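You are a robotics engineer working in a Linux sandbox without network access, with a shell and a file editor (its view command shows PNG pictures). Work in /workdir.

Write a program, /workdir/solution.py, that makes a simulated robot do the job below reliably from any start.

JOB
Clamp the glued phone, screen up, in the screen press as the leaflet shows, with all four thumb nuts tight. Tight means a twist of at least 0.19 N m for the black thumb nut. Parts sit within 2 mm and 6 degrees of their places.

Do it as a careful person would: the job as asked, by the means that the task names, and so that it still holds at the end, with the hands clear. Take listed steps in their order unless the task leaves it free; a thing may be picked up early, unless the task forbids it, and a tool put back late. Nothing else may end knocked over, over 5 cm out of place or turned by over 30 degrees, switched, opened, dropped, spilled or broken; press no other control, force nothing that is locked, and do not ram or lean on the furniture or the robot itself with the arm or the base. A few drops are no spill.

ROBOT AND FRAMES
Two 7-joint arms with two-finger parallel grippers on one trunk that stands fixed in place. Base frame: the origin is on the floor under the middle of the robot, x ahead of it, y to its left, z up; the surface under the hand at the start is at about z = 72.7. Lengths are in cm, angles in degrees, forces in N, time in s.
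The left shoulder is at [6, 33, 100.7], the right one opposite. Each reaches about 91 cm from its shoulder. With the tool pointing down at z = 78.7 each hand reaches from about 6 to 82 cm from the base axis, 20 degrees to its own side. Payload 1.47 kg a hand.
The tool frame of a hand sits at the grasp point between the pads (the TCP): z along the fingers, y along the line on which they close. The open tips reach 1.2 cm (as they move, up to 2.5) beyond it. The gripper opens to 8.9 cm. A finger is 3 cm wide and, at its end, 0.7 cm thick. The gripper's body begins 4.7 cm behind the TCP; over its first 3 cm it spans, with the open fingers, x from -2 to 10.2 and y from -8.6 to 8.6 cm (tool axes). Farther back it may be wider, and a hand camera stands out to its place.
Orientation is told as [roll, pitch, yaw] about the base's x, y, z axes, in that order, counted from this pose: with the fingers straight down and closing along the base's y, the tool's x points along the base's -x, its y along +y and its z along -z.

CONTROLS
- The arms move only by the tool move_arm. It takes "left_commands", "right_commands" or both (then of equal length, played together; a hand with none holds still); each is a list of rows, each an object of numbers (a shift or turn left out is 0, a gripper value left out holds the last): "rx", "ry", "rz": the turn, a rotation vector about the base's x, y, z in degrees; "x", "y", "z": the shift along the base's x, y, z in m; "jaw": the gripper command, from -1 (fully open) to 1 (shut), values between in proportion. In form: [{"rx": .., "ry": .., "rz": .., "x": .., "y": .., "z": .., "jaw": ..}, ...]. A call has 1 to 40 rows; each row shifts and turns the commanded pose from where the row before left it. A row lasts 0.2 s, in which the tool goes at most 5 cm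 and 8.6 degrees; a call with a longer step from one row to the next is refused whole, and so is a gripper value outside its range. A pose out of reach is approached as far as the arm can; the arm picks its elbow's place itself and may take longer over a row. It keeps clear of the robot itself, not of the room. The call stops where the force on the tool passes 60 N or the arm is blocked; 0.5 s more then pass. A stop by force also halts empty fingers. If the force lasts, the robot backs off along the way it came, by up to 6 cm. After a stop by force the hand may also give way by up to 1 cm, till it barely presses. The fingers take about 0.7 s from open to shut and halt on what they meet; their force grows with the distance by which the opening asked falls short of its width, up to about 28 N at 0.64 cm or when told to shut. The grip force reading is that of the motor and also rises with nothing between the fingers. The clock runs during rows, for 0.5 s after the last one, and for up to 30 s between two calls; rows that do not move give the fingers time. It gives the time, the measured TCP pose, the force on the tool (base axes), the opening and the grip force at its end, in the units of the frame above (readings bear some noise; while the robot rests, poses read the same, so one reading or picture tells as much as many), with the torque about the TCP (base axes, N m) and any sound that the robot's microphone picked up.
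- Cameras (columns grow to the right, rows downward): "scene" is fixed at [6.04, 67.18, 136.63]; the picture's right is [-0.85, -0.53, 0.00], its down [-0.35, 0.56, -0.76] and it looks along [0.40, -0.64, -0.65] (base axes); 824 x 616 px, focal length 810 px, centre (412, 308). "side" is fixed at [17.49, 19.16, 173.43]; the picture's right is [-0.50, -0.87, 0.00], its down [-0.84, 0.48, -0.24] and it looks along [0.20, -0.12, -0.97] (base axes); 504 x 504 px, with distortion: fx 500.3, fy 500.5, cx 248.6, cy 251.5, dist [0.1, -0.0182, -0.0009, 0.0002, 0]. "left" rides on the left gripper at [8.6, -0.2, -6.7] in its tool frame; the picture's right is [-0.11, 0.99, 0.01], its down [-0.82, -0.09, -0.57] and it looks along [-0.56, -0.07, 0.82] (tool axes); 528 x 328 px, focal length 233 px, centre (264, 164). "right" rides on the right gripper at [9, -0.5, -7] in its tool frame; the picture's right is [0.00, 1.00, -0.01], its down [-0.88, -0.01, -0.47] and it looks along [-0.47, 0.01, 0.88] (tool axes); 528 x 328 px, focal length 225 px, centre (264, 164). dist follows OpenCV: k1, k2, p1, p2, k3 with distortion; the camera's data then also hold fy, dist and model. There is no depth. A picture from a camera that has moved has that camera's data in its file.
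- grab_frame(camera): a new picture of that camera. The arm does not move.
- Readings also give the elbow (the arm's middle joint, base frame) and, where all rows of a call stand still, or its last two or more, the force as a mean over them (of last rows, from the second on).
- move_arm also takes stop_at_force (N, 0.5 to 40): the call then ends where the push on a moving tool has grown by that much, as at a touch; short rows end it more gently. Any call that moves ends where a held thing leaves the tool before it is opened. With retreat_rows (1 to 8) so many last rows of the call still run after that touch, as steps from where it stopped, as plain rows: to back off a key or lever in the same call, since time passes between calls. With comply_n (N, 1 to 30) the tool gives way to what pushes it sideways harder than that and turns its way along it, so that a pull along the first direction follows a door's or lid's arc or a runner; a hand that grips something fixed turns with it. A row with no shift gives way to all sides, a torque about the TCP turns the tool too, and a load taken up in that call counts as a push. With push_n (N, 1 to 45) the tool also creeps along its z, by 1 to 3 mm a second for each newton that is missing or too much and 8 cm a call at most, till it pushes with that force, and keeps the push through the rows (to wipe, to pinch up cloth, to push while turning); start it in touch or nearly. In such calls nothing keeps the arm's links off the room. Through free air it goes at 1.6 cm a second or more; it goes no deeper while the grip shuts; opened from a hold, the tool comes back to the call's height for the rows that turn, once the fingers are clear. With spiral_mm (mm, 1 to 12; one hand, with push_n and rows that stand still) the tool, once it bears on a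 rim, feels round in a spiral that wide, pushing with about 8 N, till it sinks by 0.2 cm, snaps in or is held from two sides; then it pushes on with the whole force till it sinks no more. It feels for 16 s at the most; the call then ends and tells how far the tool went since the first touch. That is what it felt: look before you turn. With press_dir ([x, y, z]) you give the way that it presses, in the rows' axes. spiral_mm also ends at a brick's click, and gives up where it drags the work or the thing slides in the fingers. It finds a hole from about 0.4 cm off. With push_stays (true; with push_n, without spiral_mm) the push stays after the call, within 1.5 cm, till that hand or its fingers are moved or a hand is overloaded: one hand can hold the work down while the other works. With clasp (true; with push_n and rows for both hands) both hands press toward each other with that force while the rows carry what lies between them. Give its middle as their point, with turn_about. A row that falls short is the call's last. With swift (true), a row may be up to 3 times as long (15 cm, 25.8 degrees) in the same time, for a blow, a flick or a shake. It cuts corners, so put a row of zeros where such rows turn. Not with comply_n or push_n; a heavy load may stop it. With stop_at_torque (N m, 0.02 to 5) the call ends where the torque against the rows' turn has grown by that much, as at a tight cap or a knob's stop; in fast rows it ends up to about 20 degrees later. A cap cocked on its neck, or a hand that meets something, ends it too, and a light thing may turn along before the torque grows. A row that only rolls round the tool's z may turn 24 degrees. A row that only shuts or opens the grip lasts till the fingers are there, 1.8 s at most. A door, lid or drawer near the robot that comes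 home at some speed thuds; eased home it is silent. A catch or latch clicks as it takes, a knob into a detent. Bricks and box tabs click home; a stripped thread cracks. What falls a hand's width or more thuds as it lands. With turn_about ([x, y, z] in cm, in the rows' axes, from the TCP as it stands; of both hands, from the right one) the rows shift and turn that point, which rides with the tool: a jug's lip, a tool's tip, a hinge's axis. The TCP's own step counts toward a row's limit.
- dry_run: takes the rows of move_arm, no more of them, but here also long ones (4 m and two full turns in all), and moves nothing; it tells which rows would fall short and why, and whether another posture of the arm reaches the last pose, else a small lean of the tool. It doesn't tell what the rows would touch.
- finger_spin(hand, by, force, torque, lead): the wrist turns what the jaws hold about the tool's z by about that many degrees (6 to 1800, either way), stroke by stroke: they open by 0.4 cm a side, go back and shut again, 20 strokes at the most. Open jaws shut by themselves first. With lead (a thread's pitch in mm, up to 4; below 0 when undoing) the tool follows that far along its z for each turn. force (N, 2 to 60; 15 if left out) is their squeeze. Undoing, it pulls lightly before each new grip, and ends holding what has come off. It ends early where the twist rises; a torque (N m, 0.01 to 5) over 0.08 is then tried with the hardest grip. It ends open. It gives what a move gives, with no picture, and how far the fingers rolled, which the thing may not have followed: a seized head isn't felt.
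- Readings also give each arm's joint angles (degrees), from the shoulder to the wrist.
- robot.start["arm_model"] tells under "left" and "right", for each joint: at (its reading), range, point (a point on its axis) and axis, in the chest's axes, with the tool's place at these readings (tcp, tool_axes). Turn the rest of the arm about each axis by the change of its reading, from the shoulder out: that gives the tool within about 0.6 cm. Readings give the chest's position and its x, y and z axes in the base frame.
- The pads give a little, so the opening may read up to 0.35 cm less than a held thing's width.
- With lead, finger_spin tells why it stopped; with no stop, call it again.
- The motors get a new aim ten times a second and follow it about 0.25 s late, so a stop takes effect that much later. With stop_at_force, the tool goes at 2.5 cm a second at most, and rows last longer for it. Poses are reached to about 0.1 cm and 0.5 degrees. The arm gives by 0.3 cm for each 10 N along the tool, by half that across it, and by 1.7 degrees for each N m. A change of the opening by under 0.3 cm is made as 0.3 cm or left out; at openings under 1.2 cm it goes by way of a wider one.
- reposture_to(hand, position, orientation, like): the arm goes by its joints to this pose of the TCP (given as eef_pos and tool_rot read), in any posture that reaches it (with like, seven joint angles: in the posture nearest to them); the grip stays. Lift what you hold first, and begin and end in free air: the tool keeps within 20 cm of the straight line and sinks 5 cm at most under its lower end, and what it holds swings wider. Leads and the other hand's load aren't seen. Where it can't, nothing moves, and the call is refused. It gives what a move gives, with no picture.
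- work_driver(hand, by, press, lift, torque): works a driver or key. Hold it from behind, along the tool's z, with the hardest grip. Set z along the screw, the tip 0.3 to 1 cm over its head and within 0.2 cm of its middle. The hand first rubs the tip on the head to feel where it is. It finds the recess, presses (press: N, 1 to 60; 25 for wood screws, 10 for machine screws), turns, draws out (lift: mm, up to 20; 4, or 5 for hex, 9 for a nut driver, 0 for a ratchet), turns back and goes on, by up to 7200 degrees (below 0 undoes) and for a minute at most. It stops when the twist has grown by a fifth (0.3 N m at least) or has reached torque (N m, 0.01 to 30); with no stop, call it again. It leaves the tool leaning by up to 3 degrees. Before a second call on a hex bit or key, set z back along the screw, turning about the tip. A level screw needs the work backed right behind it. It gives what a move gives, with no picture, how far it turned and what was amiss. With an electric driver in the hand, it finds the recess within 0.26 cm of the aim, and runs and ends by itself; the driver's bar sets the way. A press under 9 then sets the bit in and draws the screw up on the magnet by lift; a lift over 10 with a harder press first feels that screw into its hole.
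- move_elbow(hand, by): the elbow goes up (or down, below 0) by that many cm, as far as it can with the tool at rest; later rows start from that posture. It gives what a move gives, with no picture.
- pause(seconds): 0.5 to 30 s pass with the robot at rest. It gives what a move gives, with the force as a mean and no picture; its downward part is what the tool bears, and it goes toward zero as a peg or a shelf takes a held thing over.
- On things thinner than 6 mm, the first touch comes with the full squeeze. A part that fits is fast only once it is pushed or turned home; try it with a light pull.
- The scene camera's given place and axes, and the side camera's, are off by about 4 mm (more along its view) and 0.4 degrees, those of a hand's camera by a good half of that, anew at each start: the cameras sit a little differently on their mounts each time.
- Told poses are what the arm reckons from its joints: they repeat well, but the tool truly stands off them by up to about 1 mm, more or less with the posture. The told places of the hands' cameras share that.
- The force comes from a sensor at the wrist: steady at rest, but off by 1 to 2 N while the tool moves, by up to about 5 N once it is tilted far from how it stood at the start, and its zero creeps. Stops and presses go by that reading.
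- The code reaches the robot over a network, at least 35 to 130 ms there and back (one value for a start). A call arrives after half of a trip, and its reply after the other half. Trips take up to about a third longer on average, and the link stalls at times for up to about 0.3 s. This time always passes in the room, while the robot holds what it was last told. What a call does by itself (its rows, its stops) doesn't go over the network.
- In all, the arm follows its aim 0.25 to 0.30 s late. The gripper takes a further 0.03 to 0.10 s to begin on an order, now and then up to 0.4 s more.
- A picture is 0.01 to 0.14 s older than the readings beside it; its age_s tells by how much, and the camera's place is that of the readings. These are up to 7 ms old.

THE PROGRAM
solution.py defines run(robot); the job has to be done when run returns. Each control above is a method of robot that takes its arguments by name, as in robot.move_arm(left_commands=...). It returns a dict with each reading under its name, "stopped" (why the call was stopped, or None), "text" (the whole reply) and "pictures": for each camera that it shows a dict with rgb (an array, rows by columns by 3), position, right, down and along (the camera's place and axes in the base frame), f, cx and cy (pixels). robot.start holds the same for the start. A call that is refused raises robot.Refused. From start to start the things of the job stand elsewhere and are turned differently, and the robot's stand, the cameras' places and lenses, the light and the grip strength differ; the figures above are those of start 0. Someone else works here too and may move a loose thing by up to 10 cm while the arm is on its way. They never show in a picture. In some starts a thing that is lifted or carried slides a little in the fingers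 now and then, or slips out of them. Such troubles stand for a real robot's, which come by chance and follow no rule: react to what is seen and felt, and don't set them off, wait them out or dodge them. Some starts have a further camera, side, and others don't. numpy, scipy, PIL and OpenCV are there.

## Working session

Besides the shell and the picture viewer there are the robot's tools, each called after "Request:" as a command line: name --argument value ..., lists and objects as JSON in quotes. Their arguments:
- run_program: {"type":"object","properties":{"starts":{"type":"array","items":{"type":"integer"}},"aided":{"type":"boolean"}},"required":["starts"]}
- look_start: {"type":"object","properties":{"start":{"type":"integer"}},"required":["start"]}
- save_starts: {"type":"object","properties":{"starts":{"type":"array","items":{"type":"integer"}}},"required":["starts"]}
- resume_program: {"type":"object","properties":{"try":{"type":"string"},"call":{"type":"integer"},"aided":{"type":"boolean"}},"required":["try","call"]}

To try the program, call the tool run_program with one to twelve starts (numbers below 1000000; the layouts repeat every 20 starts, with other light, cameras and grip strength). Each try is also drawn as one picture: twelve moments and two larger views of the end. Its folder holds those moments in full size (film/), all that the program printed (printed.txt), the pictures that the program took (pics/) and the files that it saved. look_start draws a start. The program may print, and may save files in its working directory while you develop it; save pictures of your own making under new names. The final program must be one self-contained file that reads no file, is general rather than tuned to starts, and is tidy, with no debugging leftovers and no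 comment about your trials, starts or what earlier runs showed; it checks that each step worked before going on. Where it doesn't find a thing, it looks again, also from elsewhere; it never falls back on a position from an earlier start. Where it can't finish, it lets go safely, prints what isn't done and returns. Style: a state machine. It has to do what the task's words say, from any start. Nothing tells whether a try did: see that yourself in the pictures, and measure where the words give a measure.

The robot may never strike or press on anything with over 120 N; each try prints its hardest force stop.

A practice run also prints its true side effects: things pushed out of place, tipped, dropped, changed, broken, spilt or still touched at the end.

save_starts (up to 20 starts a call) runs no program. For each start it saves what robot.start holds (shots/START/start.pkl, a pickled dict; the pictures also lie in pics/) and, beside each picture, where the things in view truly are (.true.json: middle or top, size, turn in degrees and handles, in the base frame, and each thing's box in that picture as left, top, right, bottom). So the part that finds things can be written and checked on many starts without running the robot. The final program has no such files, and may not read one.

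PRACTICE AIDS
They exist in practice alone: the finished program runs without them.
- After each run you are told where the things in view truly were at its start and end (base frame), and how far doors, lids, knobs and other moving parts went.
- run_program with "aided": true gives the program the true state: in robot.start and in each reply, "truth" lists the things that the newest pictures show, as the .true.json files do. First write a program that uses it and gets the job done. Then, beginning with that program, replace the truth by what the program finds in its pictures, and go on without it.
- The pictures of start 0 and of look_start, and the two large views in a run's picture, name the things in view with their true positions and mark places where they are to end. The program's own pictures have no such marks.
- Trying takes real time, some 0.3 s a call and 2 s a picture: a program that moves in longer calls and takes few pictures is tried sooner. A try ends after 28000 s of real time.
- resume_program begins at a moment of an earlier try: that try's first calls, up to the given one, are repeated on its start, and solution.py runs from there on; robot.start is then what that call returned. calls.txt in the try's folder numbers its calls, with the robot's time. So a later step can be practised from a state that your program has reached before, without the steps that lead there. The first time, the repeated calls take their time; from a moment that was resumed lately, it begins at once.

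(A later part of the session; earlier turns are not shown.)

```bash
cd /workdir && wc -l src/*.py && cat src/p1_geometry.py src/p2_models.py
```

```text
  104 src/p1_geometry.py
  254 src/p2_models.py
  264 src/p3_vision.py
  217 src/p4_bench.py
  148 src/p5_arm.py
  179 src/p6_plan.py
  306 src/p7_job.py
 1472 total
"""Clamp the glued phone in the screen press, in the leaflet's order.

Dowels, mould, phone, foam pad, stop sleeves, pressure plate, washers, thumb nuts.

Each hand's camera is calibrated on its own fingers. Every thing is then located by
fitting the edges of its model to pictures, and every part is guided home by a picture
that shows both the part and the press. Lengths are in cm, angles in degrees.
"""
import copy
import itertools
from dataclasses import dataclass, replace
from enum import Enum, auto
from functools import cached_property

import cv2
import numpy as np
from scipy.spatial.transform import Rotation

# ---------------------------------------------------------------- geometry

X, Y, Z = np.eye(3)


def unit(v):
    return v / np.maximum(np.linalg.norm(v, axis=-1, keepdims=True), 1e-9)


def wrap(angle):
    return (angle + 180) % 360 - 180


def shifted(vector):
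    pose = np.eye(4)
    pose[:3, 3] = vector
    return pose


def turned(vector, about=(0, 0, 0)):
    pose = np.eye(4)
    pose[:3, :3] = cv2.Rodrigues(np.radians(np.asarray(vector, float)))[0]
    pose[:3, 3] = about - pose[:3, :3] @ about
    return pose


def inverse(pose):
    return np.linalg.inv(pose)


def carry(pose, points):
    return np.asarray(points) @ pose[:3, :3].T + pose[:3, 3]


def place_of(pose):
    return pose[:3, 3].copy()


def turn_between(a, b):
    """The rotation vector, in base axes, that turns pose a like pose b."""
    return Rotation.from_matrix(b[:3, :3] @ a[:3, :3].T).as_rotvec(degrees=True)


def distance(a, b):
    return np.linalg.norm(a[:3, 3] - b[:3, 3])


def angle_between(u, v):
    return np.degrees(np.arccos(np.clip(u @ v, -1, 1)))


def swing_between(u, v):
    """The least rotation vector that turns direction u into v."""
    return unit(np.cross(u, v)) * angle_between(u, v)


def heading(v):
    return np.degrees(np.arctan2(v[1], v[0]))


def yaw_of(pose):
    return heading(pose[:3, 0])


def tilt_of(pose):
    return angle_between(pose[:3, 2], Z)


def level(position, yaw=0.0):
    return shifted(position) @ turned(Z * yaw)


def compass(count):
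    """So many level unit vectors, evenly spread."""
    a = np.arange(count) * 2 * np.pi / count
    return np.c_[np.cos(a), np.sin(a), 0 * a]


def spread(low, high, step):
    return np.linspace(low, high, int(np.ceil((high - low) / step)) + 1)


def lattice(*axes):
    return np.stack(np.meshgrid(*axes, indexing="ij"), -1).reshape(-1, len(axes))


# ---------------------------------------------------------------- models

class Shape:
    """Upright blocks and posts with marks on them: their edges and their surface."""

    def __init__(self):
        # An edge sample: point, step along the edge, normals of both faces, and the
        # height of the side face where the edge shows against that face too.
        self.edges = np.zeros((0, 13))
        self.solids = np.zeros((0, 8))  # middle, half sizes, whether round, whether clear
        self.cloud = np.zeros((0, 3))

    def _edge(self, points, steps, face, side, rim=0.0):
        columns = [np.broadcast_to(c, points.shape) for c in (points, steps, face, side)]
        self.edges = np.vstack([self.edges, np.c_[np.hstack(columns), [rim] * len(points)]])

    def line(self, a, b, face=Z, side=Z, rim=0.0, step=0.25):
        a, b = np.array(a, float), np.array(b, float)
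        count = int(np.clip(np.linalg.norm(b - a) / step, 3, 100))
        points = a + np.outer(np.arange(count) + 0.5, b - a) / count
        self._edge(points, (b - a) / count, face, side, rim)
        return self

    def ring(self, x, y, z, radius, face=Z, outline=False, rim=0.0):
        out = compass(int(12 + 20 * radius))
        steps = np.cross(Z, out) * 2 * np.pi * radius / len(out)
        self._edge([x, y, z] + out * radius, steps, face, out if outline else face, rim)
        return self

    def frame(self, x, y, z, hx, hy, corner=0.1, face=Z, outline=False, rim=0.0):
        for out, far, half in ((X, hx, hy), (-X, hx, hy), (Y, hy, hx), (-Y, hy, hx)):
            middle, along = [x, y, z] + out * far, np.cross(Z, out) * (half - corner)
            self.line(middle - along, middle + along, face, out if outline else face, rim)
        return self

    def block(self, x, y, hx, hy, low, high, corner=0.1, rim=False, clear=False):
        self.frame(x, y, high, hx, hy, corner, Z, True, rim * (high - low))
        self.frame(x, y, low, hx, hy, corner, -Z, True)
        if high - low > 1.5:
            for a, b in CORNERS:
                foot = np.array([x + a * (hx - 0.04), y + b * (hy - 0.04), low + 0.2])
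                self.line(foot, foot + Z * (high - low - 0.4), a * X, b * Y)
        solid = [x, y, (low + high) / 2, hx, hy, (high - low) / 2, False, clear]
        self.solids = np.vstack([self.solids, solid])
        xs, ys = spread(-hx, hx, 0.5), spread(-hy, hy, 0.5)
        points = np.vstack([lattice(xs, [-hy, hy], [low, high]),
                            lattice([-hx, hx], ys, [low, high]),
                            lattice(xs[2:-1:2], ys[2:-1:2], [high])])
        self.cloud = np.vstack([self.cloud, points + [x, y, 0]])
        return self

    def post(self, x, y, radius, low, high, chamfer=0.0, rim=False):
        self.ring(x, y, high - chamfer, radius, Z, True, rim * (high - low))
        self.ring(x, y, low + chamfer, radius, -Z, True)
        solid = [x, y, (low + high) / 2, radius, radius, (high - low) / 2 - chamfer, True, False]
        self.solids = np.vstack([self.solids, solid])
        out = compass(int(6 + 10 * radius)) * radius
        self.cloud = np.vstack([self.cloud] + [out + [x, y, z] for z in spread(low, high, 1)])
        return self

    def add(self, other, offset=(0, 0, 0), scale=1.0):
        edges, solids = other.edges.copy(), other.solids.copy()
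        for rows in (edges, solids):
            rows[:, :6] *= scale
            rows[:, :3] += offset
        self.edges = np.vstack([self.edges, edges])
        self.solids = np.vstack([self.solids, solids])
        self.cloud = np.vstack([self.cloud, other.cloud * scale + offset])
        return self

    def scaled(self, scale):
        return Shape().add(self, scale=scale)

    @property
    def middle(self):
        return (self.cloud.min(0) + self.cloud.max(0)) / 2

    def hides(self, points, eye, grow=-0.01):
        """Which of the points the shape covers, seen from the eye."""
        hidden = np.zeros(len(points), bool)
        ray = eye - points + 1e-9
        for solid in self.solids[self.solids[:, 7] == 0]:
            start, half = points - solid[:3], solid[3:6] + grow
            a, b = (-half - start) / ray, (half - start) / ray
            enter = np.maximum(np.minimum(a, b).max(1), 0)
            leave = np.minimum(np.maximum(a, b).min(1), 1)
            if solid[6]:
                square = (ray[:, :2] ** 2).sum(1)
                nearest = -(start[:, :2] * ray[:, :2]).sum(1) / square
                chord = nearest ** 2 - ((start[:, :2] ** 2).sum(1) - half[0] ** 2) / square
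                chord = np.sqrt(np.maximum(chord, 0))
                enter = np.maximum(enter, nearest - chord)
                leave = np.minimum(leave, nearest + chord)
            hidden |= enter < leave
        return hidden

    def edges_from(self, eye, focal):
        """Points and steps of the edges that a camera at the eye sees."""
        edges = self.edges
        look = eye - edges[:, :3]
        face, side = (look * edges[:, 6:9]).sum(1), (look * edges[:, 9:12]).sum(1)
        mark = (edges[:, 6:9] == edges[:, 9:12]).all(1)
        apart = edges[:, 12] * side * focal / (look ** 2).sum(1) > 3
        seen = [edges[(face * side < 0) | ((face > 0) & (mark | apart)), :6]]
        for x, y, z, radius, _, half in self.solids[self.solids[:, 6] > 0, :6]:
            toward = (eye - [x, y, z]) * [1, 1, 0]
            cosine = radius / max(np.linalg.norm(toward), 1e-6)
            count = int(2 * half / 0.15)
            if cosine < 0.9 and count:
                heights = np.outer(((np.arange(count) + 0.5) * 2 / count - 1) * half, Z)
                for sine in np.sqrt(1 - cosine ** 2) * np.array([-1, 1]):
                    out = cosine * unit(toward) + sine * np.cross(Z, unit(toward))
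                    seen.append(np.c_[[x, y, z] + radius * out + heights, [Z * 0.15] * count])
        seen = np.vstack(seen)
        return seen[~self.hides(seen[:, :3], eye)]


# The kit at scale 1. Its frame: the middle of the press's top face, x toward the leaflet.
CORNERS = ((1, 1), (-1, -1), (1, -1), (-1, 1))
STUDS = [(5.63 * a, 4.66 * b) for a, b in CORNERS]
HOLES = [(6.99, 0.0), (-6.99, 0.0)]
HOLE_DEPTH = 0.85
TABLE_GUESS = 72.7  # the height of the table that the job tells; pictures refine it
STUD_TOP, TRAY_TOP, TABLE_TOP = 4.64, -1.335, -2.09
TRAY = (-2.385, 0.12, 14.39, 33.96)  # middle and half sizes, as for those below
PRESS = (0.0, 0.0, 8.925, 6.395)
LABEL = (11.1, 27.0, 0.8, 6.1)
RISERS = [(2.4, 13.2, 4.7, 2.2), (2.4, 21.6, 4.7, 2.2), (2.4, 30.0, 4.7, 2.2),
          (3.2, -15.6, 4.3, 3.6)]
RISER_TOP = -0.56
PEG_ROW = (-10.45, -16.42, -22.39, -28.36)
WASHER_PEGS = [(-7.8, y) for y in PEG_ROW]
SLEEVE_PEGS = [(-12.0, y) for y in (10.5, 15.85, 21.2, 26.5)]
SOCKETS = [(-13.1, 3.8), (-13.1, -3.8)]
LEAFLET_HALF, LEAFLET_HEIGHT, LEAFLET_LEAN = 20.5, 30.0, 28.0
HEIGHTS = dict(dowel=2.62, mould=0.4, phone=0.76, pad=0.57, sleeve=1.87, plate=0.76,
               washer=0.4, nut=1.45)


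def press_shape():
    shape = Shape().block(*PRESS, TRAY_TOP, 0, rim=True)
    for x, y in STUDS:
        shape.post(x, y, 0.38, -0.1, STUD_TOP, chamfer=0.08).ring(x, y, STUD_TOP, 0.275)
    for x, y in HOLES:
        shape.ring(x, y, 0, 0.405)
    return shape


def tray_shape():
    return Shape().block(*TRAY, TABLE_TOP, TRAY_TOP, rim=True)


def holders_shape():
    """The pegs, sockets and risers that are fixed on the tray."""
    shape = Shape()
    for x, y in WASHER_PEGS:
        shape.post(x, y, 0.7, TRAY_TOP, RISER_TOP).post(x, y, 0.33, RISER_TOP, -0.15)
    for y in PEG_ROW:
        shape.post(-13.35, y, 0.3, TRAY_TOP, -0.4)
    for x, y in SLEEVE_PEGS:
        shape.post(x, y, 0.33, TRAY_TOP, -0.2)
    for x, y in SOCKETS:
        shape.post(x, y, 0.8, TRAY_TOP, -0.5)
    for riser in RISERS:
        shape.block(*riser, TRAY_TOP, RISER_TOP)
    return shape


def leaflet_shape():
    """The leaning card; its origin is the middle of its lower edge."""
    up = turned(Y * LEAFLET_LEAN)[:3, 2]
    front, across = np.cross(up, Y), Y * LEAFLET_HALF
    shape = Shape().line(-across, across, front, front)
    for foot in (-across, across):
        shape.line(foot, foot + up * LEAFLET_HEIGHT, front, front)
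    grid = lattice(spread(0, LEAFLET_HEIGHT, 1.5), spread(-LEAFLET_HALF, LEAFLET_HALF, 1.5))
    shape.cloud = grid @ [up, Y]
    return shape


def part_shape(kind):
    """A part; its origin is the middle of its underside, x its long axis."""
    shape, top = Shape(), HEIGHTS[kind]
    if kind == "dowel":
        shape.post(0, 0, 0.375, 0, top, chamfer=0.08)
    elif kind == "sleeve":
        shape.post(0, 0, 0.85, 0, top).ring(0, 0, top, 0.43).ring(0, 0, 0, 0.43, -Z)
    elif kind == "washer":
        shape.post(0, 0, 1.045, 0, top, rim=True).ring(0, 0, top, 0.445)
    elif kind == "nut":
        shape.post(0, 0, 1.4, 0.5, top).post(0, 0, 0.8, 0, 0.5)
        shape.ring(0, 0, top, 0.38).ring(0, 0, top, 0.61)
    elif kind == "phone":
        shape.block(0, 0, 5.87, 2.78, 0, top, corner=0.7, rim=True)
        shape.frame(-0.204, 0, top, 4.835, 2.506)  # the screen; the earpiece is toward +x
    elif kind == "plate":
        shape.block(0, 0, 7.35, 6.1, 0, top, corner=0.6, clear=True)
        shape.block(0, 0, 2.86, 0.71, top, 2.85)
    elif kind == "pad":
        shape.block(0, 0, 7.92, 2.7, 0, top, corner=0.7)
    elif kind == "mould":
        shape.block(0, 0, 7.92, 2.8, 0, top, corner=0.7)
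        for a, b in CORNERS:
            shape.block(4.25 * a, 3.02 * b, 0.68, 0.18, 0, 0.76)
        for a in (-1, 1):
            shape.block(6.1 * a, 0, 0.15, 2.1, top, 0.76)
    if kind in ("mould", "pad"):
        for x, y in HOLES:
            shape.ring(x, y, top, 0.425)
    return shape


def tip_reach(width):
    """How far the fingertips reach beyond the TCP at an opening."""
    return np.sqrt(5.37 ** 2 - (width / 2 - 0.927) ** 2) - 2.896


def finger_outline(width):
    """The fingers' edges that the hand's camera sees against the room, in the tool frame."""
    shape = Shape()
    for a, b in (((-1.368, 0.017, -3.2), (-1.368, 0.017, -0.5)),
                 ((-1.1, 0.017, 0), (1.0, 0.017, 0)),
                 ((1.577, 0.27, 0), (1.577, 0.52, 0)),
                 ((1.7, 0.693, -0.4), (1.7, 0.693, -1.3)),
                 ((0.894, 1.391, -2.0), (0.894, 1.391, -3.1))):
        for side in (-1, 1):
            ends = (np.array([a, b]) + [0, width / 2, tip_reach(width)]) * [1, side, 1]
            shape.line(*ends, X, X, step=0.1)
    return shape


def finger_boxes(width, play=0.0):
    """Fingers and knuckles in the tool frame (middles, half sizes), as they open by play."""
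    gap, tip = width / 2, tip_reach(width)
    return np.array([(0, side * (gap + hy + play / 4), tip - back, hx, hy + play / 4, hz)
                     for side in (-1, 1) for back, hx, hy, hz in (
                         (0.8, 1.55, 0.35, 0.8), (2.7, 1.6, 0.5, 1.1),
                         (4.9, 1.7, 1.4, 1.1), (7.5, 1.7, 2.3, 1.5))])


def finger_shape(width):
    shape = Shape()
    shape.solids = np.pad(finger_boxes(width), ((0, 0), (0, 2)))
    return shape


SKIN = 0.16  # fingertips touch a surface when pictures put them this far above it
HAND_BOXES = np.array([(8.9, 0, -6.9, 1.8, 2.2, 1.2),  # camera
                       (8.0, 0, -11.0, 4.3, 2.2, 3.5),  # its back and bracket
                       (0, 0, -7.5, 3.2, 5.8, 2.5),  # housing
                       (0, 0, -20.0, 4.4, 6.2, 10.0),  # wrist
                       (-5.4, 0, -12.6, 1.7, 2.2, 2.7)])  # box on the housing's back
```

```bash
cd /workdir && cat src/p3_vision.py src/p4_bench.py
```

```text
# ---------------------------------------------------------------- pictures

class View:
    """A picture with its camera's pose, and the things known to stand in its way."""

    def __init__(self, picture, pose=None):
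        rgb = picture["rgb"]
        self.pose = camera_pose(picture) if pose is None else pose
        self.focal = picture["f"]
        self.centre = np.array([picture["cx"], picture["cy"]]) - 0.5
        self.size = np.array(rgb.shape[1::-1])
        if "dist" in picture:
            ideal = np.diag([self.focal, self.focal, 1.0])
            ideal[:2, 2] = self.centre
            lens = ideal.copy()
            lens[1, 1] = picture["fy"]
            rgb = cv2.undistort(rgb, lens, np.array(picture["dist"], float), None, ideal)
        self.image = cv2.GaussianBlur(rgb.astype(np.float32), (0, 0), 0.6)
        steps = np.linalg.norm(np.diff(self.image[::4], axis=1), axis=2)
        self.grain = 0.7 + np.median(steps)
        self.covers = []  # (shape, pose, margin)
        self.grey = np.full(3, 140.0)  # the tray's colour in this picture
        self._features = {}

    def project(self, points):
        local = carry(inverse(self.pose), points)
        return local[:, :2] / np.maximum(local[:, 2:], 1e-3) * self.focal + self.centre

    def sees(self, points, border=3):
        pixels = self.project(points)
        seen = ((pixels > border) & (pixels < self.size - 1 - border)).all(1)
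        for shape, pose, margin in self.covers:
            into = inverse(pose)
            seen[seen] = ~shape.hides(carry(into, points[seen]), (into @ self.pose)[:3, 3], margin)
        return seen

    @cached_property
    def clear(self):
        """A picture that is 1 where nothing known stands in the way, else 0."""
        columns, rows = (np.arange(1.5, n, 4) for n in self.size)
        rays = (lattice(rows, columns)[:, ::-1] - self.centre) / self.focal
        seen = self.sees(carry(self.pose, 100 * np.c_[rays, np.ones(len(rays))]), border=2)
        return cv2.resize(seen.reshape(len(rows), -1).astype(np.float32), self.size)

    def without(self, outlines):
        """The same view, blind within the outline of each set of points."""
        view = copy.copy(self)
        view.clear = self.clear.copy()
        for points in outlines:
            ahead = points[carry(inverse(self.pose), points)[:, 2] > 2]
            if len(ahead):
                hull = cv2.convexHull(self.project(ahead).round().astype(np.int32))
                cv2.fillConvexPoly(view.clear, hull, 0)
                cv2.polylines(view.clear, [hull], True, 0, 4)
        return view

    def colours(self, points):
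        """The colours at those of the points that are in sight."""
        pixels = self.project(points[self.sees(points)]).round().astype(int)
        return self.image[pixels[:, 1], pixels[:, 0]]

    def feature(self, kind):
        if kind not in self._features:
            self._features[kind] = likeness(kind, self.image, self.grey)
        return self._features[kind]


def camera_pose(picture):
    pose = shifted(picture["position"])
    axes = np.array([picture["right"], picture["down"], picture["along"]]).T
    pose[:3, :3] = Rotation.from_matrix(axes).as_matrix()
    return pose


def sample(image, pixels):
    pixels = np.ascontiguousarray(pixels, np.float32)
    return cv2.remap(image, pixels, None, cv2.INTER_CUBIC, borderMode=cv2.BORDER_REPLICATE)


def likeness(kind, colours, grey):
    """How much colours look like a kind of thing: about 0 on the tray, 1 on the thing."""
    r, g, b = np.moveaxis(np.log((colours + 8) / (grey + 8)).astype(np.float32), -1, 0)
    if kind == "sleeve":
        return np.clip((r - g - 0.25) / 0.55, 0, 1.5)
    if kind == "dowel":
        return np.clip((np.minimum(r, g + 0.1) - b) / 0.6 - 3 * np.maximum(r - g - 0.5, 0), 0, 1.5)
    if kind == "mould":
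        return np.clip(np.minimum(b - r - 0.2, 4 * (b - g) + 0.2) / 0.6, 0, 1.5)
    if kind == "table":
        return np.clip(np.minimum(g - r, 2 * (g - b) + 0.6) / 0.25, -0.5, 2.5)
    if kind == "washer":
        return np.clip((r + np.clip(r - b, -0.1, 0.2)) / 0.35, -1.5, 3)
    return -np.maximum(np.maximum(r, g), b) / 0.8


@dataclass
class Fit:
    pose: np.ndarray
    scale: float = 1.0
    score: float = 0.0  # the share of the edges in sight that the pictures bear out
    length: float = 0.0  # of the edges in sight, in pixels


class Profiles:
    """The strength of a picture's edges across each visible edge of a posed shape."""

    def __init__(self, view, shape, pose, scale, pivot, span, kind):
        eye = (inverse(pose) @ view.pose)[:3, 3] / scale
        edges = shape.edges_from(eye, view.focal) * scale
        edges = edges[view.sees(carry(pose, edges[:, :3]))]
        self.count = len(edges)
        if not self.count:
            return
        points = carry(pose, edges[:, :3])
        pixels = view.project(points)
        along = (view.project(carry(pose, edges[:, :3] + 0.01 * edges[:, 3:])) - pixels) * 100
        self.length = np.minimum(np.linalg.norm(along, axis=1), 3.0)
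        along = unit(along)
        self.across = along[:, ::-1] * [1, -1]
        self.step = 0.25 if span < 6 else 0.5
        gap = int(1 / self.step)
        offsets = np.arange(-np.ceil(span) - 0.5, np.ceil(span) + 0.6, self.step)
        self.offsets = offsets[gap // 2:-gap // 2]
        spots = pixels[:, None] + offsets[:, None] * self.across[:, None]
        image = view.image if kind is None else 70 * view.feature(kind)
        values = np.atleast_3d(sum(sample(image, spots + k * along[:, None]) for k in (-1, 0, 1)))
        self.slope = np.linalg.norm(values[:, gap:] - values[:, :-gap], axis=2) / 3 / view.grain
        local = carry(inverse(view.pose), points)
        moves = np.c_[self.across, -(self.across * local[:, :2]).sum(1) / local[:, 2]]
        moves = moves * view.focal / local[:, 2:] @ view.pose[:3, :3].T
        self.jacobian = np.c_[moves, np.radians(np.cross(points - pivot, moves)),
                              (moves * (points - place_of(pose))).sum(1)]

    def merit(self, changes, blur):
        """How well the edges would meet after each of these changes of the pose."""
        strength = cv2.GaussianBlur(self.slope ** 2 / (self.slope ** 2 + 25), (31, 1), blur)
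        column = (self.jacobian @ changes.T - self.offsets[0]) / self.step
        column = np.clip(column.round().astype(int), 0, len(self.offsets) - 1)
        return self.length @ np.take_along_axis(strength, column, 1)

    def nearest(self, width):
        """For each sample the offset of the likeliest edge, and how distinct that is."""
        slope, rows = self.slope, np.arange(self.count)
        peaks = (slope[:, 1:-1] >= slope[:, 2:]) & (slope[:, 1:-1] >= slope[:, :-2])
        rank = peaks * slope[:, 1:-1] * np.exp(-0.5 * (self.offsets[1:-1] / width) ** 2)
        best = rank.argmax(1) + 1
        a, b, c = (slope[rows, best + k] for k in (-1, 0, 1))
        between = np.clip(0.5 * (a - c) / np.minimum(a - 2 * b + c, -1e-6), -1, 1)
        return self.offsets[best] + self.step * between, np.clip((b - 0.9) / 1.3, 0, 1)


def fit(shape, guess, views, shift, swing, kind=None, stretch=0.0, axes=np.eye(3),
        pivot=None, slack=0.25, noise=0.5):
    """Fit a shape's edges to pictures.

    shift, swing (along and about the axes) and stretch tell how far off the guess may be.
    kind names the colour that guides the first, coarse search. Each of several pictures
    may be off as a whole by slack pixels. shape may be a list, one for each picture.
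    """
    shapes = shape if isinstance(shape, list) else [shape] * len(views)
    if pivot is None:
        pivot = carry(guess, shapes[0].middle)
    basis = np.zeros((7, 7))
    basis[:3, :3], basis[3:6, 3:6], basis[6, 6] = axes * shift, axes * swing, stretch

    def posed(state):
        change = basis @ state[:7]
        return shifted(change[:3]) @ turned(change[3:6], pivot) @ guess, 1 + change[6]

    def measure(state, span, colour):
        found = [Profiles(v, s, *posed(state), pivot, span, colour) for v, s in zip(views, shapes)]
        return [(i, p) for i, p in enumerate(found) if p.count]

    state = np.zeros(7 + 2 * len(views))
    profiles = measure(state, 2, None)
    if not profiles:
        return Fit(guess)
    doubt = max(np.linalg.norm(p.jacobian @ basis, axis=1).mean() for _, p in profiles)
    trials = np.random.default_rng(0).normal(size=(700, 7))
    trials[0], breadth = 0, 1.2
    while doubt * breadth > 1.0:
        changes = trials * breadth
        profiles = measure(state, np.clip(3 * doubt * breadth, 6, 45), kind)
        merit = sum(p.merit(changes @ basis.T, 1 + 0.4 * doubt * breadth) for _, p in profiles)
        merit = merit * (1 - 0.01 * ((state[:7] + changes)[:, basis.any(0)] ** 2).sum(1))
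        state[:7] += changes[merit.argmax()]
        breadth *= 0.4
    for width, colour in ((2.0, kind), (1.5, kind), (1.2, None), (0.9, None), (0.9, None)):
        rows = []
        for i, p in measure(state, 5, colour):
            jacobian = np.zeros((p.count, len(state)))
            jacobian[:, :7] = p.jacobian @ basis
            jacobian[:, 7 + 2 * i:9 + 2 * i] = p.across * slack * (len(views) > 1)
            rows.append(np.c_[np.transpose(p.nearest(width)), p.length, jacobian])
        if not rows:
            return Fit(guess)
        rows = np.vstack(rows)
        (offset, distinct, length), jacobian = rows[:, :3].T, rows[:, 3:]
        offset = offset + jacobian[:, :7] @ state[:7]
        for tolerance in width * np.array([1.0, 0.7, 0.5, 0.4]):
            miss = offset - jacobian @ state
            weight = distinct * length / 3 / noise ** 2 / (1 + (miss / tolerance) ** 2)
            normal = jacobian.T @ (jacobian * weight[:, None]) + np.eye(len(state))
            state = np.linalg.solve(normal, jacobian.T @ (weight * offset))
    met = np.clip(1.5 - np.abs(offset - jacobian @ state), 0, 1)
    return Fit(*posed(state), (met * distinct) @ length / length.sum(), length.sum())


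def chart_of(views, kind, points):
    """How much each of a grid of points looks like a kind of thing in the pictures."""
    total, weights = np.zeros((2,) + points.shape[:2], np.float32)
    for view in views:
        pixels = view.project(points.reshape(-1, 3)).reshape(*points.shape[:2], 2).clip(-9, 9999)
        look = place_of(view.pose) - points
        weight = (sample(view.clear, pixels) > 0.9) * (look[..., 2] / (look ** 2).sum(2)) ** 3
        total += weight * sample(view.feature(kind), pixels)
        weights += weight
    return total / np.maximum(weights, 1e-20)


def stands_out(chart, box, yaw, band, cell):
    """For each cell, how much a box there (a disc, without hy) differs from the band round it."""
    mx, my, hx, hy = box
    reach = int((np.hypot(abs(mx) + hx, abs(my) + hy) + band) / cell) + 1
    rows, columns = np.mgrid[-reach:reach + 1, -reach:reach + 1] * cell
    c, s = np.cos(np.radians(yaw)), np.sin(np.radians(yaw))
    x, y = np.abs(c * rows + s * columns - mx), np.abs(c * columns - s * rows - my)
    out = np.maximum(x - hx, y - hy) if hy else np.hypot(x, y) - hx
    inner, outer = (out < 0) & (out > -2 * band), (out > 0.3 * band) & (out < band)
    return cv2.filter2D(chart, -1, inner / inner.sum() - outer / outer.sum())


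def peaks(scores, floor, apart, most):
    """(layer, row, column) of the highest places in a stack of charts."""
    best = scores.max(0)
    rows, columns = np.nonzero((best > floor) & (best >= cv2.dilate(best, np.ones((apart, apart)))))
    order = np.argsort(-best[rows, columns])[:most]
    return [(scores[:, r, c].argmax(), r, c) for r, c in zip(rows[order], columns[order])]


def overlap(views, kind, points):
    """How well the outline of these points agrees with a patch of the kind's colour."""
    common, either = 0.0, 1e-6
    for view in views:
        pixels = view.project(points)
        band = int(0.5 * view.focal / np.linalg.norm(points[0] - place_of(view.pose))) + 1
        low = np.clip(pixels.min(0) - band - 1, 0, view.size).astype(int)
        high = np.clip(pixels.max(0) + band + 2, 0, view.size).astype(int)
        if (high - low).min() < 3 or np.abs(pixels).max() > 2000:
            continue
        hull = cv2.convexHull(((pixels - low) * 16).astype(np.int32))
        inner = cv2.fillConvexPoly(np.zeros((high - low)[::-1], np.uint8), hull, 1, shift=4)
        outer = cv2.dilate(inner, np.ones((2 * band + 1,) * 2)) - inner
        window = np.s_[low[1]:high[1], low[0]:high[0]]
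        like, clear = view.feature(kind)[window], view.clear[window] > 0.9
        if (inner * clear).sum() > 10 and (outer * clear).sum() > 10:
            around = np.percentile(like[(outer > 0) & clear], 40)
            contrast = max(np.percentile(like[(inner > 0) & clear], 60) - around, 0.5)
            patch = (like > around + contrast / 2) & clear
            common += (inner * patch).sum()
            either += (inner * clear).sum() + (outer * patch).sum()
    return common / either


# ---------------------------------------------------------------- the bench

ORDER = dict(dowel=2, mould=1, phone=1, pad=1, sleeve=4, plate=1, washer=4, nut=4)
ROUND = ("dowel", "sleeve", "washer", "nut")
SURE = 0.5  # the quality of a match from which on a part counts as seen
CELL = 0.2  # of the charts in which parts are sought
# The patch of colour by which a part is noticed: half sizes (or radius, 0), and its heights.
PATCHES = dict(mould=(7.9, 2.8, [0.4]), phone=(4.83, 2.5, [0.76]), pad=(7.9, 2.7, [0.5]),
               nut=(0.6, 0, [1.45, 2.0]), plate=(2.86, 0.71, [1.9, 2.6]),
               sleeve=(0.85, 0, [0.9]), washer=(1.05, 0, [0.3]), dowel=(0.45, 0, [0.4, 1.8]))
LOOKALIKES = dict(pad=["phone"], plate=["phone", "pad", "nut"], nut=["phone", "pad"],
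                  washer=["phone"], dowel=["nut", "sleeve"])


@dataclass(eq=False)
class Part:
    kind: str
    pose: np.ndarray
    quality: float = 1.0
    seat: int = None  # which of its kind's seats it has or is meant for


class Bench:
    """What is known of the kit, the leaflet and the parts."""

    def __init__(self, kit, scale):
        self.leaflet = self.table = None
        self.loose, self.fitted = [], []
        self.set_kit(kit, scale)

    def set_kit(self, kit, scale):
        self.kit, self.scale = kit, scale
        self.press = press_shape().scaled(scale)
        self.fixed = tray_shape().add(holders_shape()).add(press_shape()).scaled(scale)
        self.shapes = {kind: part_shape(kind).scaled(scale) for kind in ORDER}

    @classmethod
    def find(cls, views):
        """The bench, if the pictures show the tray with the press on it."""
        cell = 0.5
        xs, ys = np.arange(10, 100, cell), np.arange(-80, 70, cell)
        grid = lattice(xs, ys, [TABLE_GUESS + 0.8]).reshape(len(xs), len(ys), 3)
        green, yellow = chart_of(views, "table", grid), chart_of(views, "dowel", grid)
        layers = list(itertools.product(range(-30, 31, 2), (0.97, 1.0, 1.03)))
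        scores = np.array([0.5 * stands_out(yellow, LABEL, yaw, 1.5, cell / size)
                           - stands_out(green, TRAY, yaw, 2.0, cell / size)
                           for yaw, size in layers])
        for layer, row, column in peaks(scores, 0.1, 5, 6):
            yaw, size = layers[layer]
            guess = level(grid[row, column] - Z * TRAY_TOP, yaw)
            both = tray_shape().add(press_shape())
            kit = fit(both.scaled(size), guess, views, (0.7, 0.9, 0.7), (0, 0, 1.2),
                      stretch=0.015, slack=0.7)
            size *= kit.scale
            kit = fit(both.scaled(size), kit.pose, views, 0.3, (0, 0, 0.4), stretch=0.01, slack=0.7)
            size *= kit.scale
            press = fit(press_shape().scaled(size), kit.pose, views, 0.05, 0.1, slack=0.7)
            if min(press.score, kit.score) > 0.6:
                return cls(kit.pose, size)
        return None

    def at(self, x, y, z):
        """The pose of a place on the kit, given at scale 1."""
        return self.kit @ shifted(self.scale * np.array([x, y, z]))

    def seat(self, kind, number):
        """The pose in which a part is to end."""
        below = dict(phone=["mould"], pad=["mould", "phone"], plate=["sleeve"],
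                     washer=["sleeve", "plate"], nut=["sleeve", "plate", "washer"])
        height = sum(HEIGHTS[other] for other in below.get(kind, ()))
        if kind == "dowel":
            return self.at(*HOLES[number], -HOLE_DEPTH)
        return self.at(*(STUDS[number] if kind in ROUND else (0, 0)), height)

    def entry(self, kind):
        """The height of a part's underside where it first meets what guides it to its seat."""
        dowels = HEIGHTS["dowel"] - HOLE_DEPTH
        return self.at(0, 0, dict(dowel=0, mould=dowels, phone=0.76, pad=dowels).get(kind, STUD_TOP))[2, 3]

    def free_seats(self, kind):
        taken = [part.seat for part in self.fitted if part.kind == kind]
        return [number for number in range(ORDER[kind]) if number not in taken]

    def obstacles(self, but=None):
        clouds = [self.cloud(part) for part in self.fitted + self.loose if part is not but]
        return np.vstack([carry(self.kit, self.fixed.cloud), self.leaflet] + clouds)

    def middle(self, part):
        return carry(part.pose, Z * HEIGHTS[part.kind] * self.scale / 2)

    def cloud(self, part):
        return carry(part.pose, self.shapes[part.kind].cloud)

    def balance(self, view):
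        """Tell a picture the colour that the bare tray has in it."""
        x, y, hx, hy = TRAY
        spots = lattice(spread(x - hx + 1, x + hx - 1, 1), spread(y - hy + 1, y + hy - 1, 1),
                        [TRAY_TOP])
        spots = spots[(spots[:, 0] < -10) | (np.abs(spots[:, 1] + 8) < 1) | (spots[:, 1] < -26)
                      | (np.abs(spots[:, 1] - 8) < 1) | (spots[:, 0] > 10)]
        colours = view.colours(carry(self.kit, spots * self.scale))
        if len(colours) > 30:
            view.grey = np.median(colours, axis=0)
        return view

    def ground(self, points, parts=()):
        """The height of what a thing would rest on at these points."""
        height = np.full(len(points), self.at(0, 0, TABLE_TOP)[2, 3])
        for shape, pose in [(self.fixed, self.kit)] + [(self.shapes[p.kind], p.pose) for p in parts]:
            local = carry(inverse(pose), points)[:, :2]
            for solid in shape.solids[shape.solids[:, 3:5].min(1) > 2]:
                over = (np.abs(local - solid[:2]) < solid[3:5]).all(1)
                height[over] = np.maximum(height[over], pose[2, 3] + solid[2] + solid[5])
        return height

    def find_leaflet(self, views):
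        guesses = [self.at(x, y, TABLE_TOP + 0.4) @ turned(Z * yaw)
                   for x in (15, 19) for y in spread(-15, 15, 6) for yaw in (-14, -7, 0, 7, 14)]
        card = leaflet_shape()
        fits = [fit(card, guess, views, (1.2, 1.8, 0), (0, 0, 2.2), stretch=0.03,
                    pivot=place_of(guess), slack=0.7) for guess in guesses]
        best = max(fits, key=lambda f: f.score * np.sqrt(f.length))
        self.leaflet = carry(best.pose, card.cloud * best.scale)
        return best.score > 0.6

    def patch(self, part):
        """Points that outline the part's patch of colour."""
        hx, hy, _ = PATCHES[part.kind]
        cloud = self.shapes[part.kind].cloud
        if part.kind in ("phone", "plate"):
            heights = [HEIGHTS[part.kind], cloud[:, 2].max() / self.scale]
            cloud = lattice([-hx, hx], [-hy, hy], heights) * self.scale
        return carry(part.pose, cloud)

    def measure(self, part, views, doubt=1.0):
        """The part as it lies in the pictures, from a guess that is about right."""
        kind, shape = part.kind, self.shapes[part.kind]
        lying = tilt_of(part.pose) > 45
        rise = 0.08 if kind in ("dowel", "sleeve") else 0.3
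        tilt = dict(nut=4.0, plate=2.0, washer=1.0, dowel=0.0, sleeve=0.0).get(kind, 1.0)
        yaw = 10.0 if lying else 0.0 if kind in ROUND else 4.0
        found = fit(shape, part.pose, views, (0.2 * doubt, 0.2 * doubt, rise),
                    (tilt, tilt, yaw * doubt), kind, slack=0.5)
        part = Part(kind, found.pose)
        part.quality = found.score ** 2 * min(overlap(views, kind, self.patch(part)) / 0.7, 1)
        part.detail = (found.score, overlap(views, kind, self.patch(part)))  #DBG
        return part

    def blind(self, kind, views):
        """The views without the known things that look like this kind."""
        x, y, hx, hy = LABEL
        outlines = [self.leaflet] + [self.cloud(p) for p in self.loose
                                     if p.kind in LOOKALIKES.get(kind, ())]
        if kind in ("dowel", "washer"):
            corners = lattice([x - hx, x + hx], [y - hy, y + hy], [TRAY_TOP])
            outlines.append(carry(self.kit, corners * self.scale))
        return [view.without(outlines) for view in views]

    def area(self):
        """A grid of points on the table all round the kit."""
        xs, ys = np.arange(-36, 28, CELL), np.arange(-56, 56, CELL)
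        return carry(self.at(0, 0, TABLE_TOP), lattice(xs, ys, [0])).reshape(len(xs), len(ys), 3)

    def find_table(self, views):
        """Note over which points of the area the table lies."""
        green = (chart_of(views, "table", self.area()) > 0.5).astype(np.uint8)
        green = cv2.morphologyEx(green, cv2.MORPH_OPEN, np.ones((9, 9)))
        hull = cv2.convexHull(cv2.findNonZero(green))
        self.table = cv2.fillConvexPoly(green, hull, 1)

    def search(self, kind, views):
        """The parts of a kind that the pictures show, the surest first."""
        hx, hy, heights = PATCHES[kind]
        views, grid = self.blind(kind, views), self.area()
        points = grid.reshape(-1, 3)
        points[:, 2] = self.ground(points, self.fitted + self.loose * (kind in ROUND))
        if kind == "washer":
            for peg in (place_of(self.at(x, y, RISER_TOP)) for x, y in WASHER_PEGS):
                points[np.linalg.norm((points - peg)[:, :2], axis=1) < 2, 2] = peg[2]
        sign = -1 if kind == "nut" else 1  # a nut is noticed by its bright middle
        charts = [sign * chart_of(views, kind, grid + Z * height) for height in heights]
        layers = list(itertools.product(charts, [0] if kind in ROUND else range(0, 180, 10)))
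        scores = np.array([stands_out(chart, (0, 0, hx, hy), yaw, 0.7, CELL / self.scale)
                           for chart, yaw in layers]) * cv2.dilate(self.table, np.ones((15, 15)))
        parts = []
        for layer, row, column in peaks(scores, 0.25, 9, ORDER[kind] + 8):
            rest = level(grid[row, column], yaw_of(self.kit) + layers[layer][1])
            guesses = [Part(kind, rest)]
            if kind == "phone":
                guesses = [Part(kind, rest @ turned(Z * a) @ shifted(X * 0.2)) for a in (0, 180)]
            elif kind in ("dowel", "sleeve"):
                radius, _, length = self.shapes[kind].cloud.max(0)
                lying = shifted(Z * radius) @ turned(Y * 90) @ shifted(-Z * length / 2)
                guesses.append(max((Part(kind, rest @ turned(Z * a) @ shifted(X * b) @ lying)
                                    for a in range(0, 180, 20) for b in (-0.6, 0, 0.6)),
                                   key=lambda p: overlap(views, kind, self.patch(p))))
            parts.append(max((self.measure(g, views) for g in guesses), key=lambda p: p.quality))
            parts[-1].peak = scores[layer, row, column]  #DBG
        found = []
        for part in sorted(parts, key=lambda p: -p.quality):
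            if part.quality > SURE and all(np.linalg.norm(self.middle(part) - self.middle(p)) > 1.5 for p in found):
                found.append(part)
        return found

    def take_stock(self, views):
        """Find all the parts that are still loose."""
        self.loose = []
        for kind in PATCHES:
            wanted = len(self.free_seats(kind))
            if wanted:
                fitted = [self.middle(part) for part in self.fitted if part.kind in ROUND]
                found = [part for part in self.search(kind, views) if all(
                    np.linalg.norm((self.middle(part) - other)[:2]) > 1.2 for other in fitted)]
                self.loose += found[:wanted]
                log("stock", kind, *[f"{self.middle(p)} t{tilt_of(p.pose):.0f} q{p.quality:.2f}" for p in found])  #DBG
```

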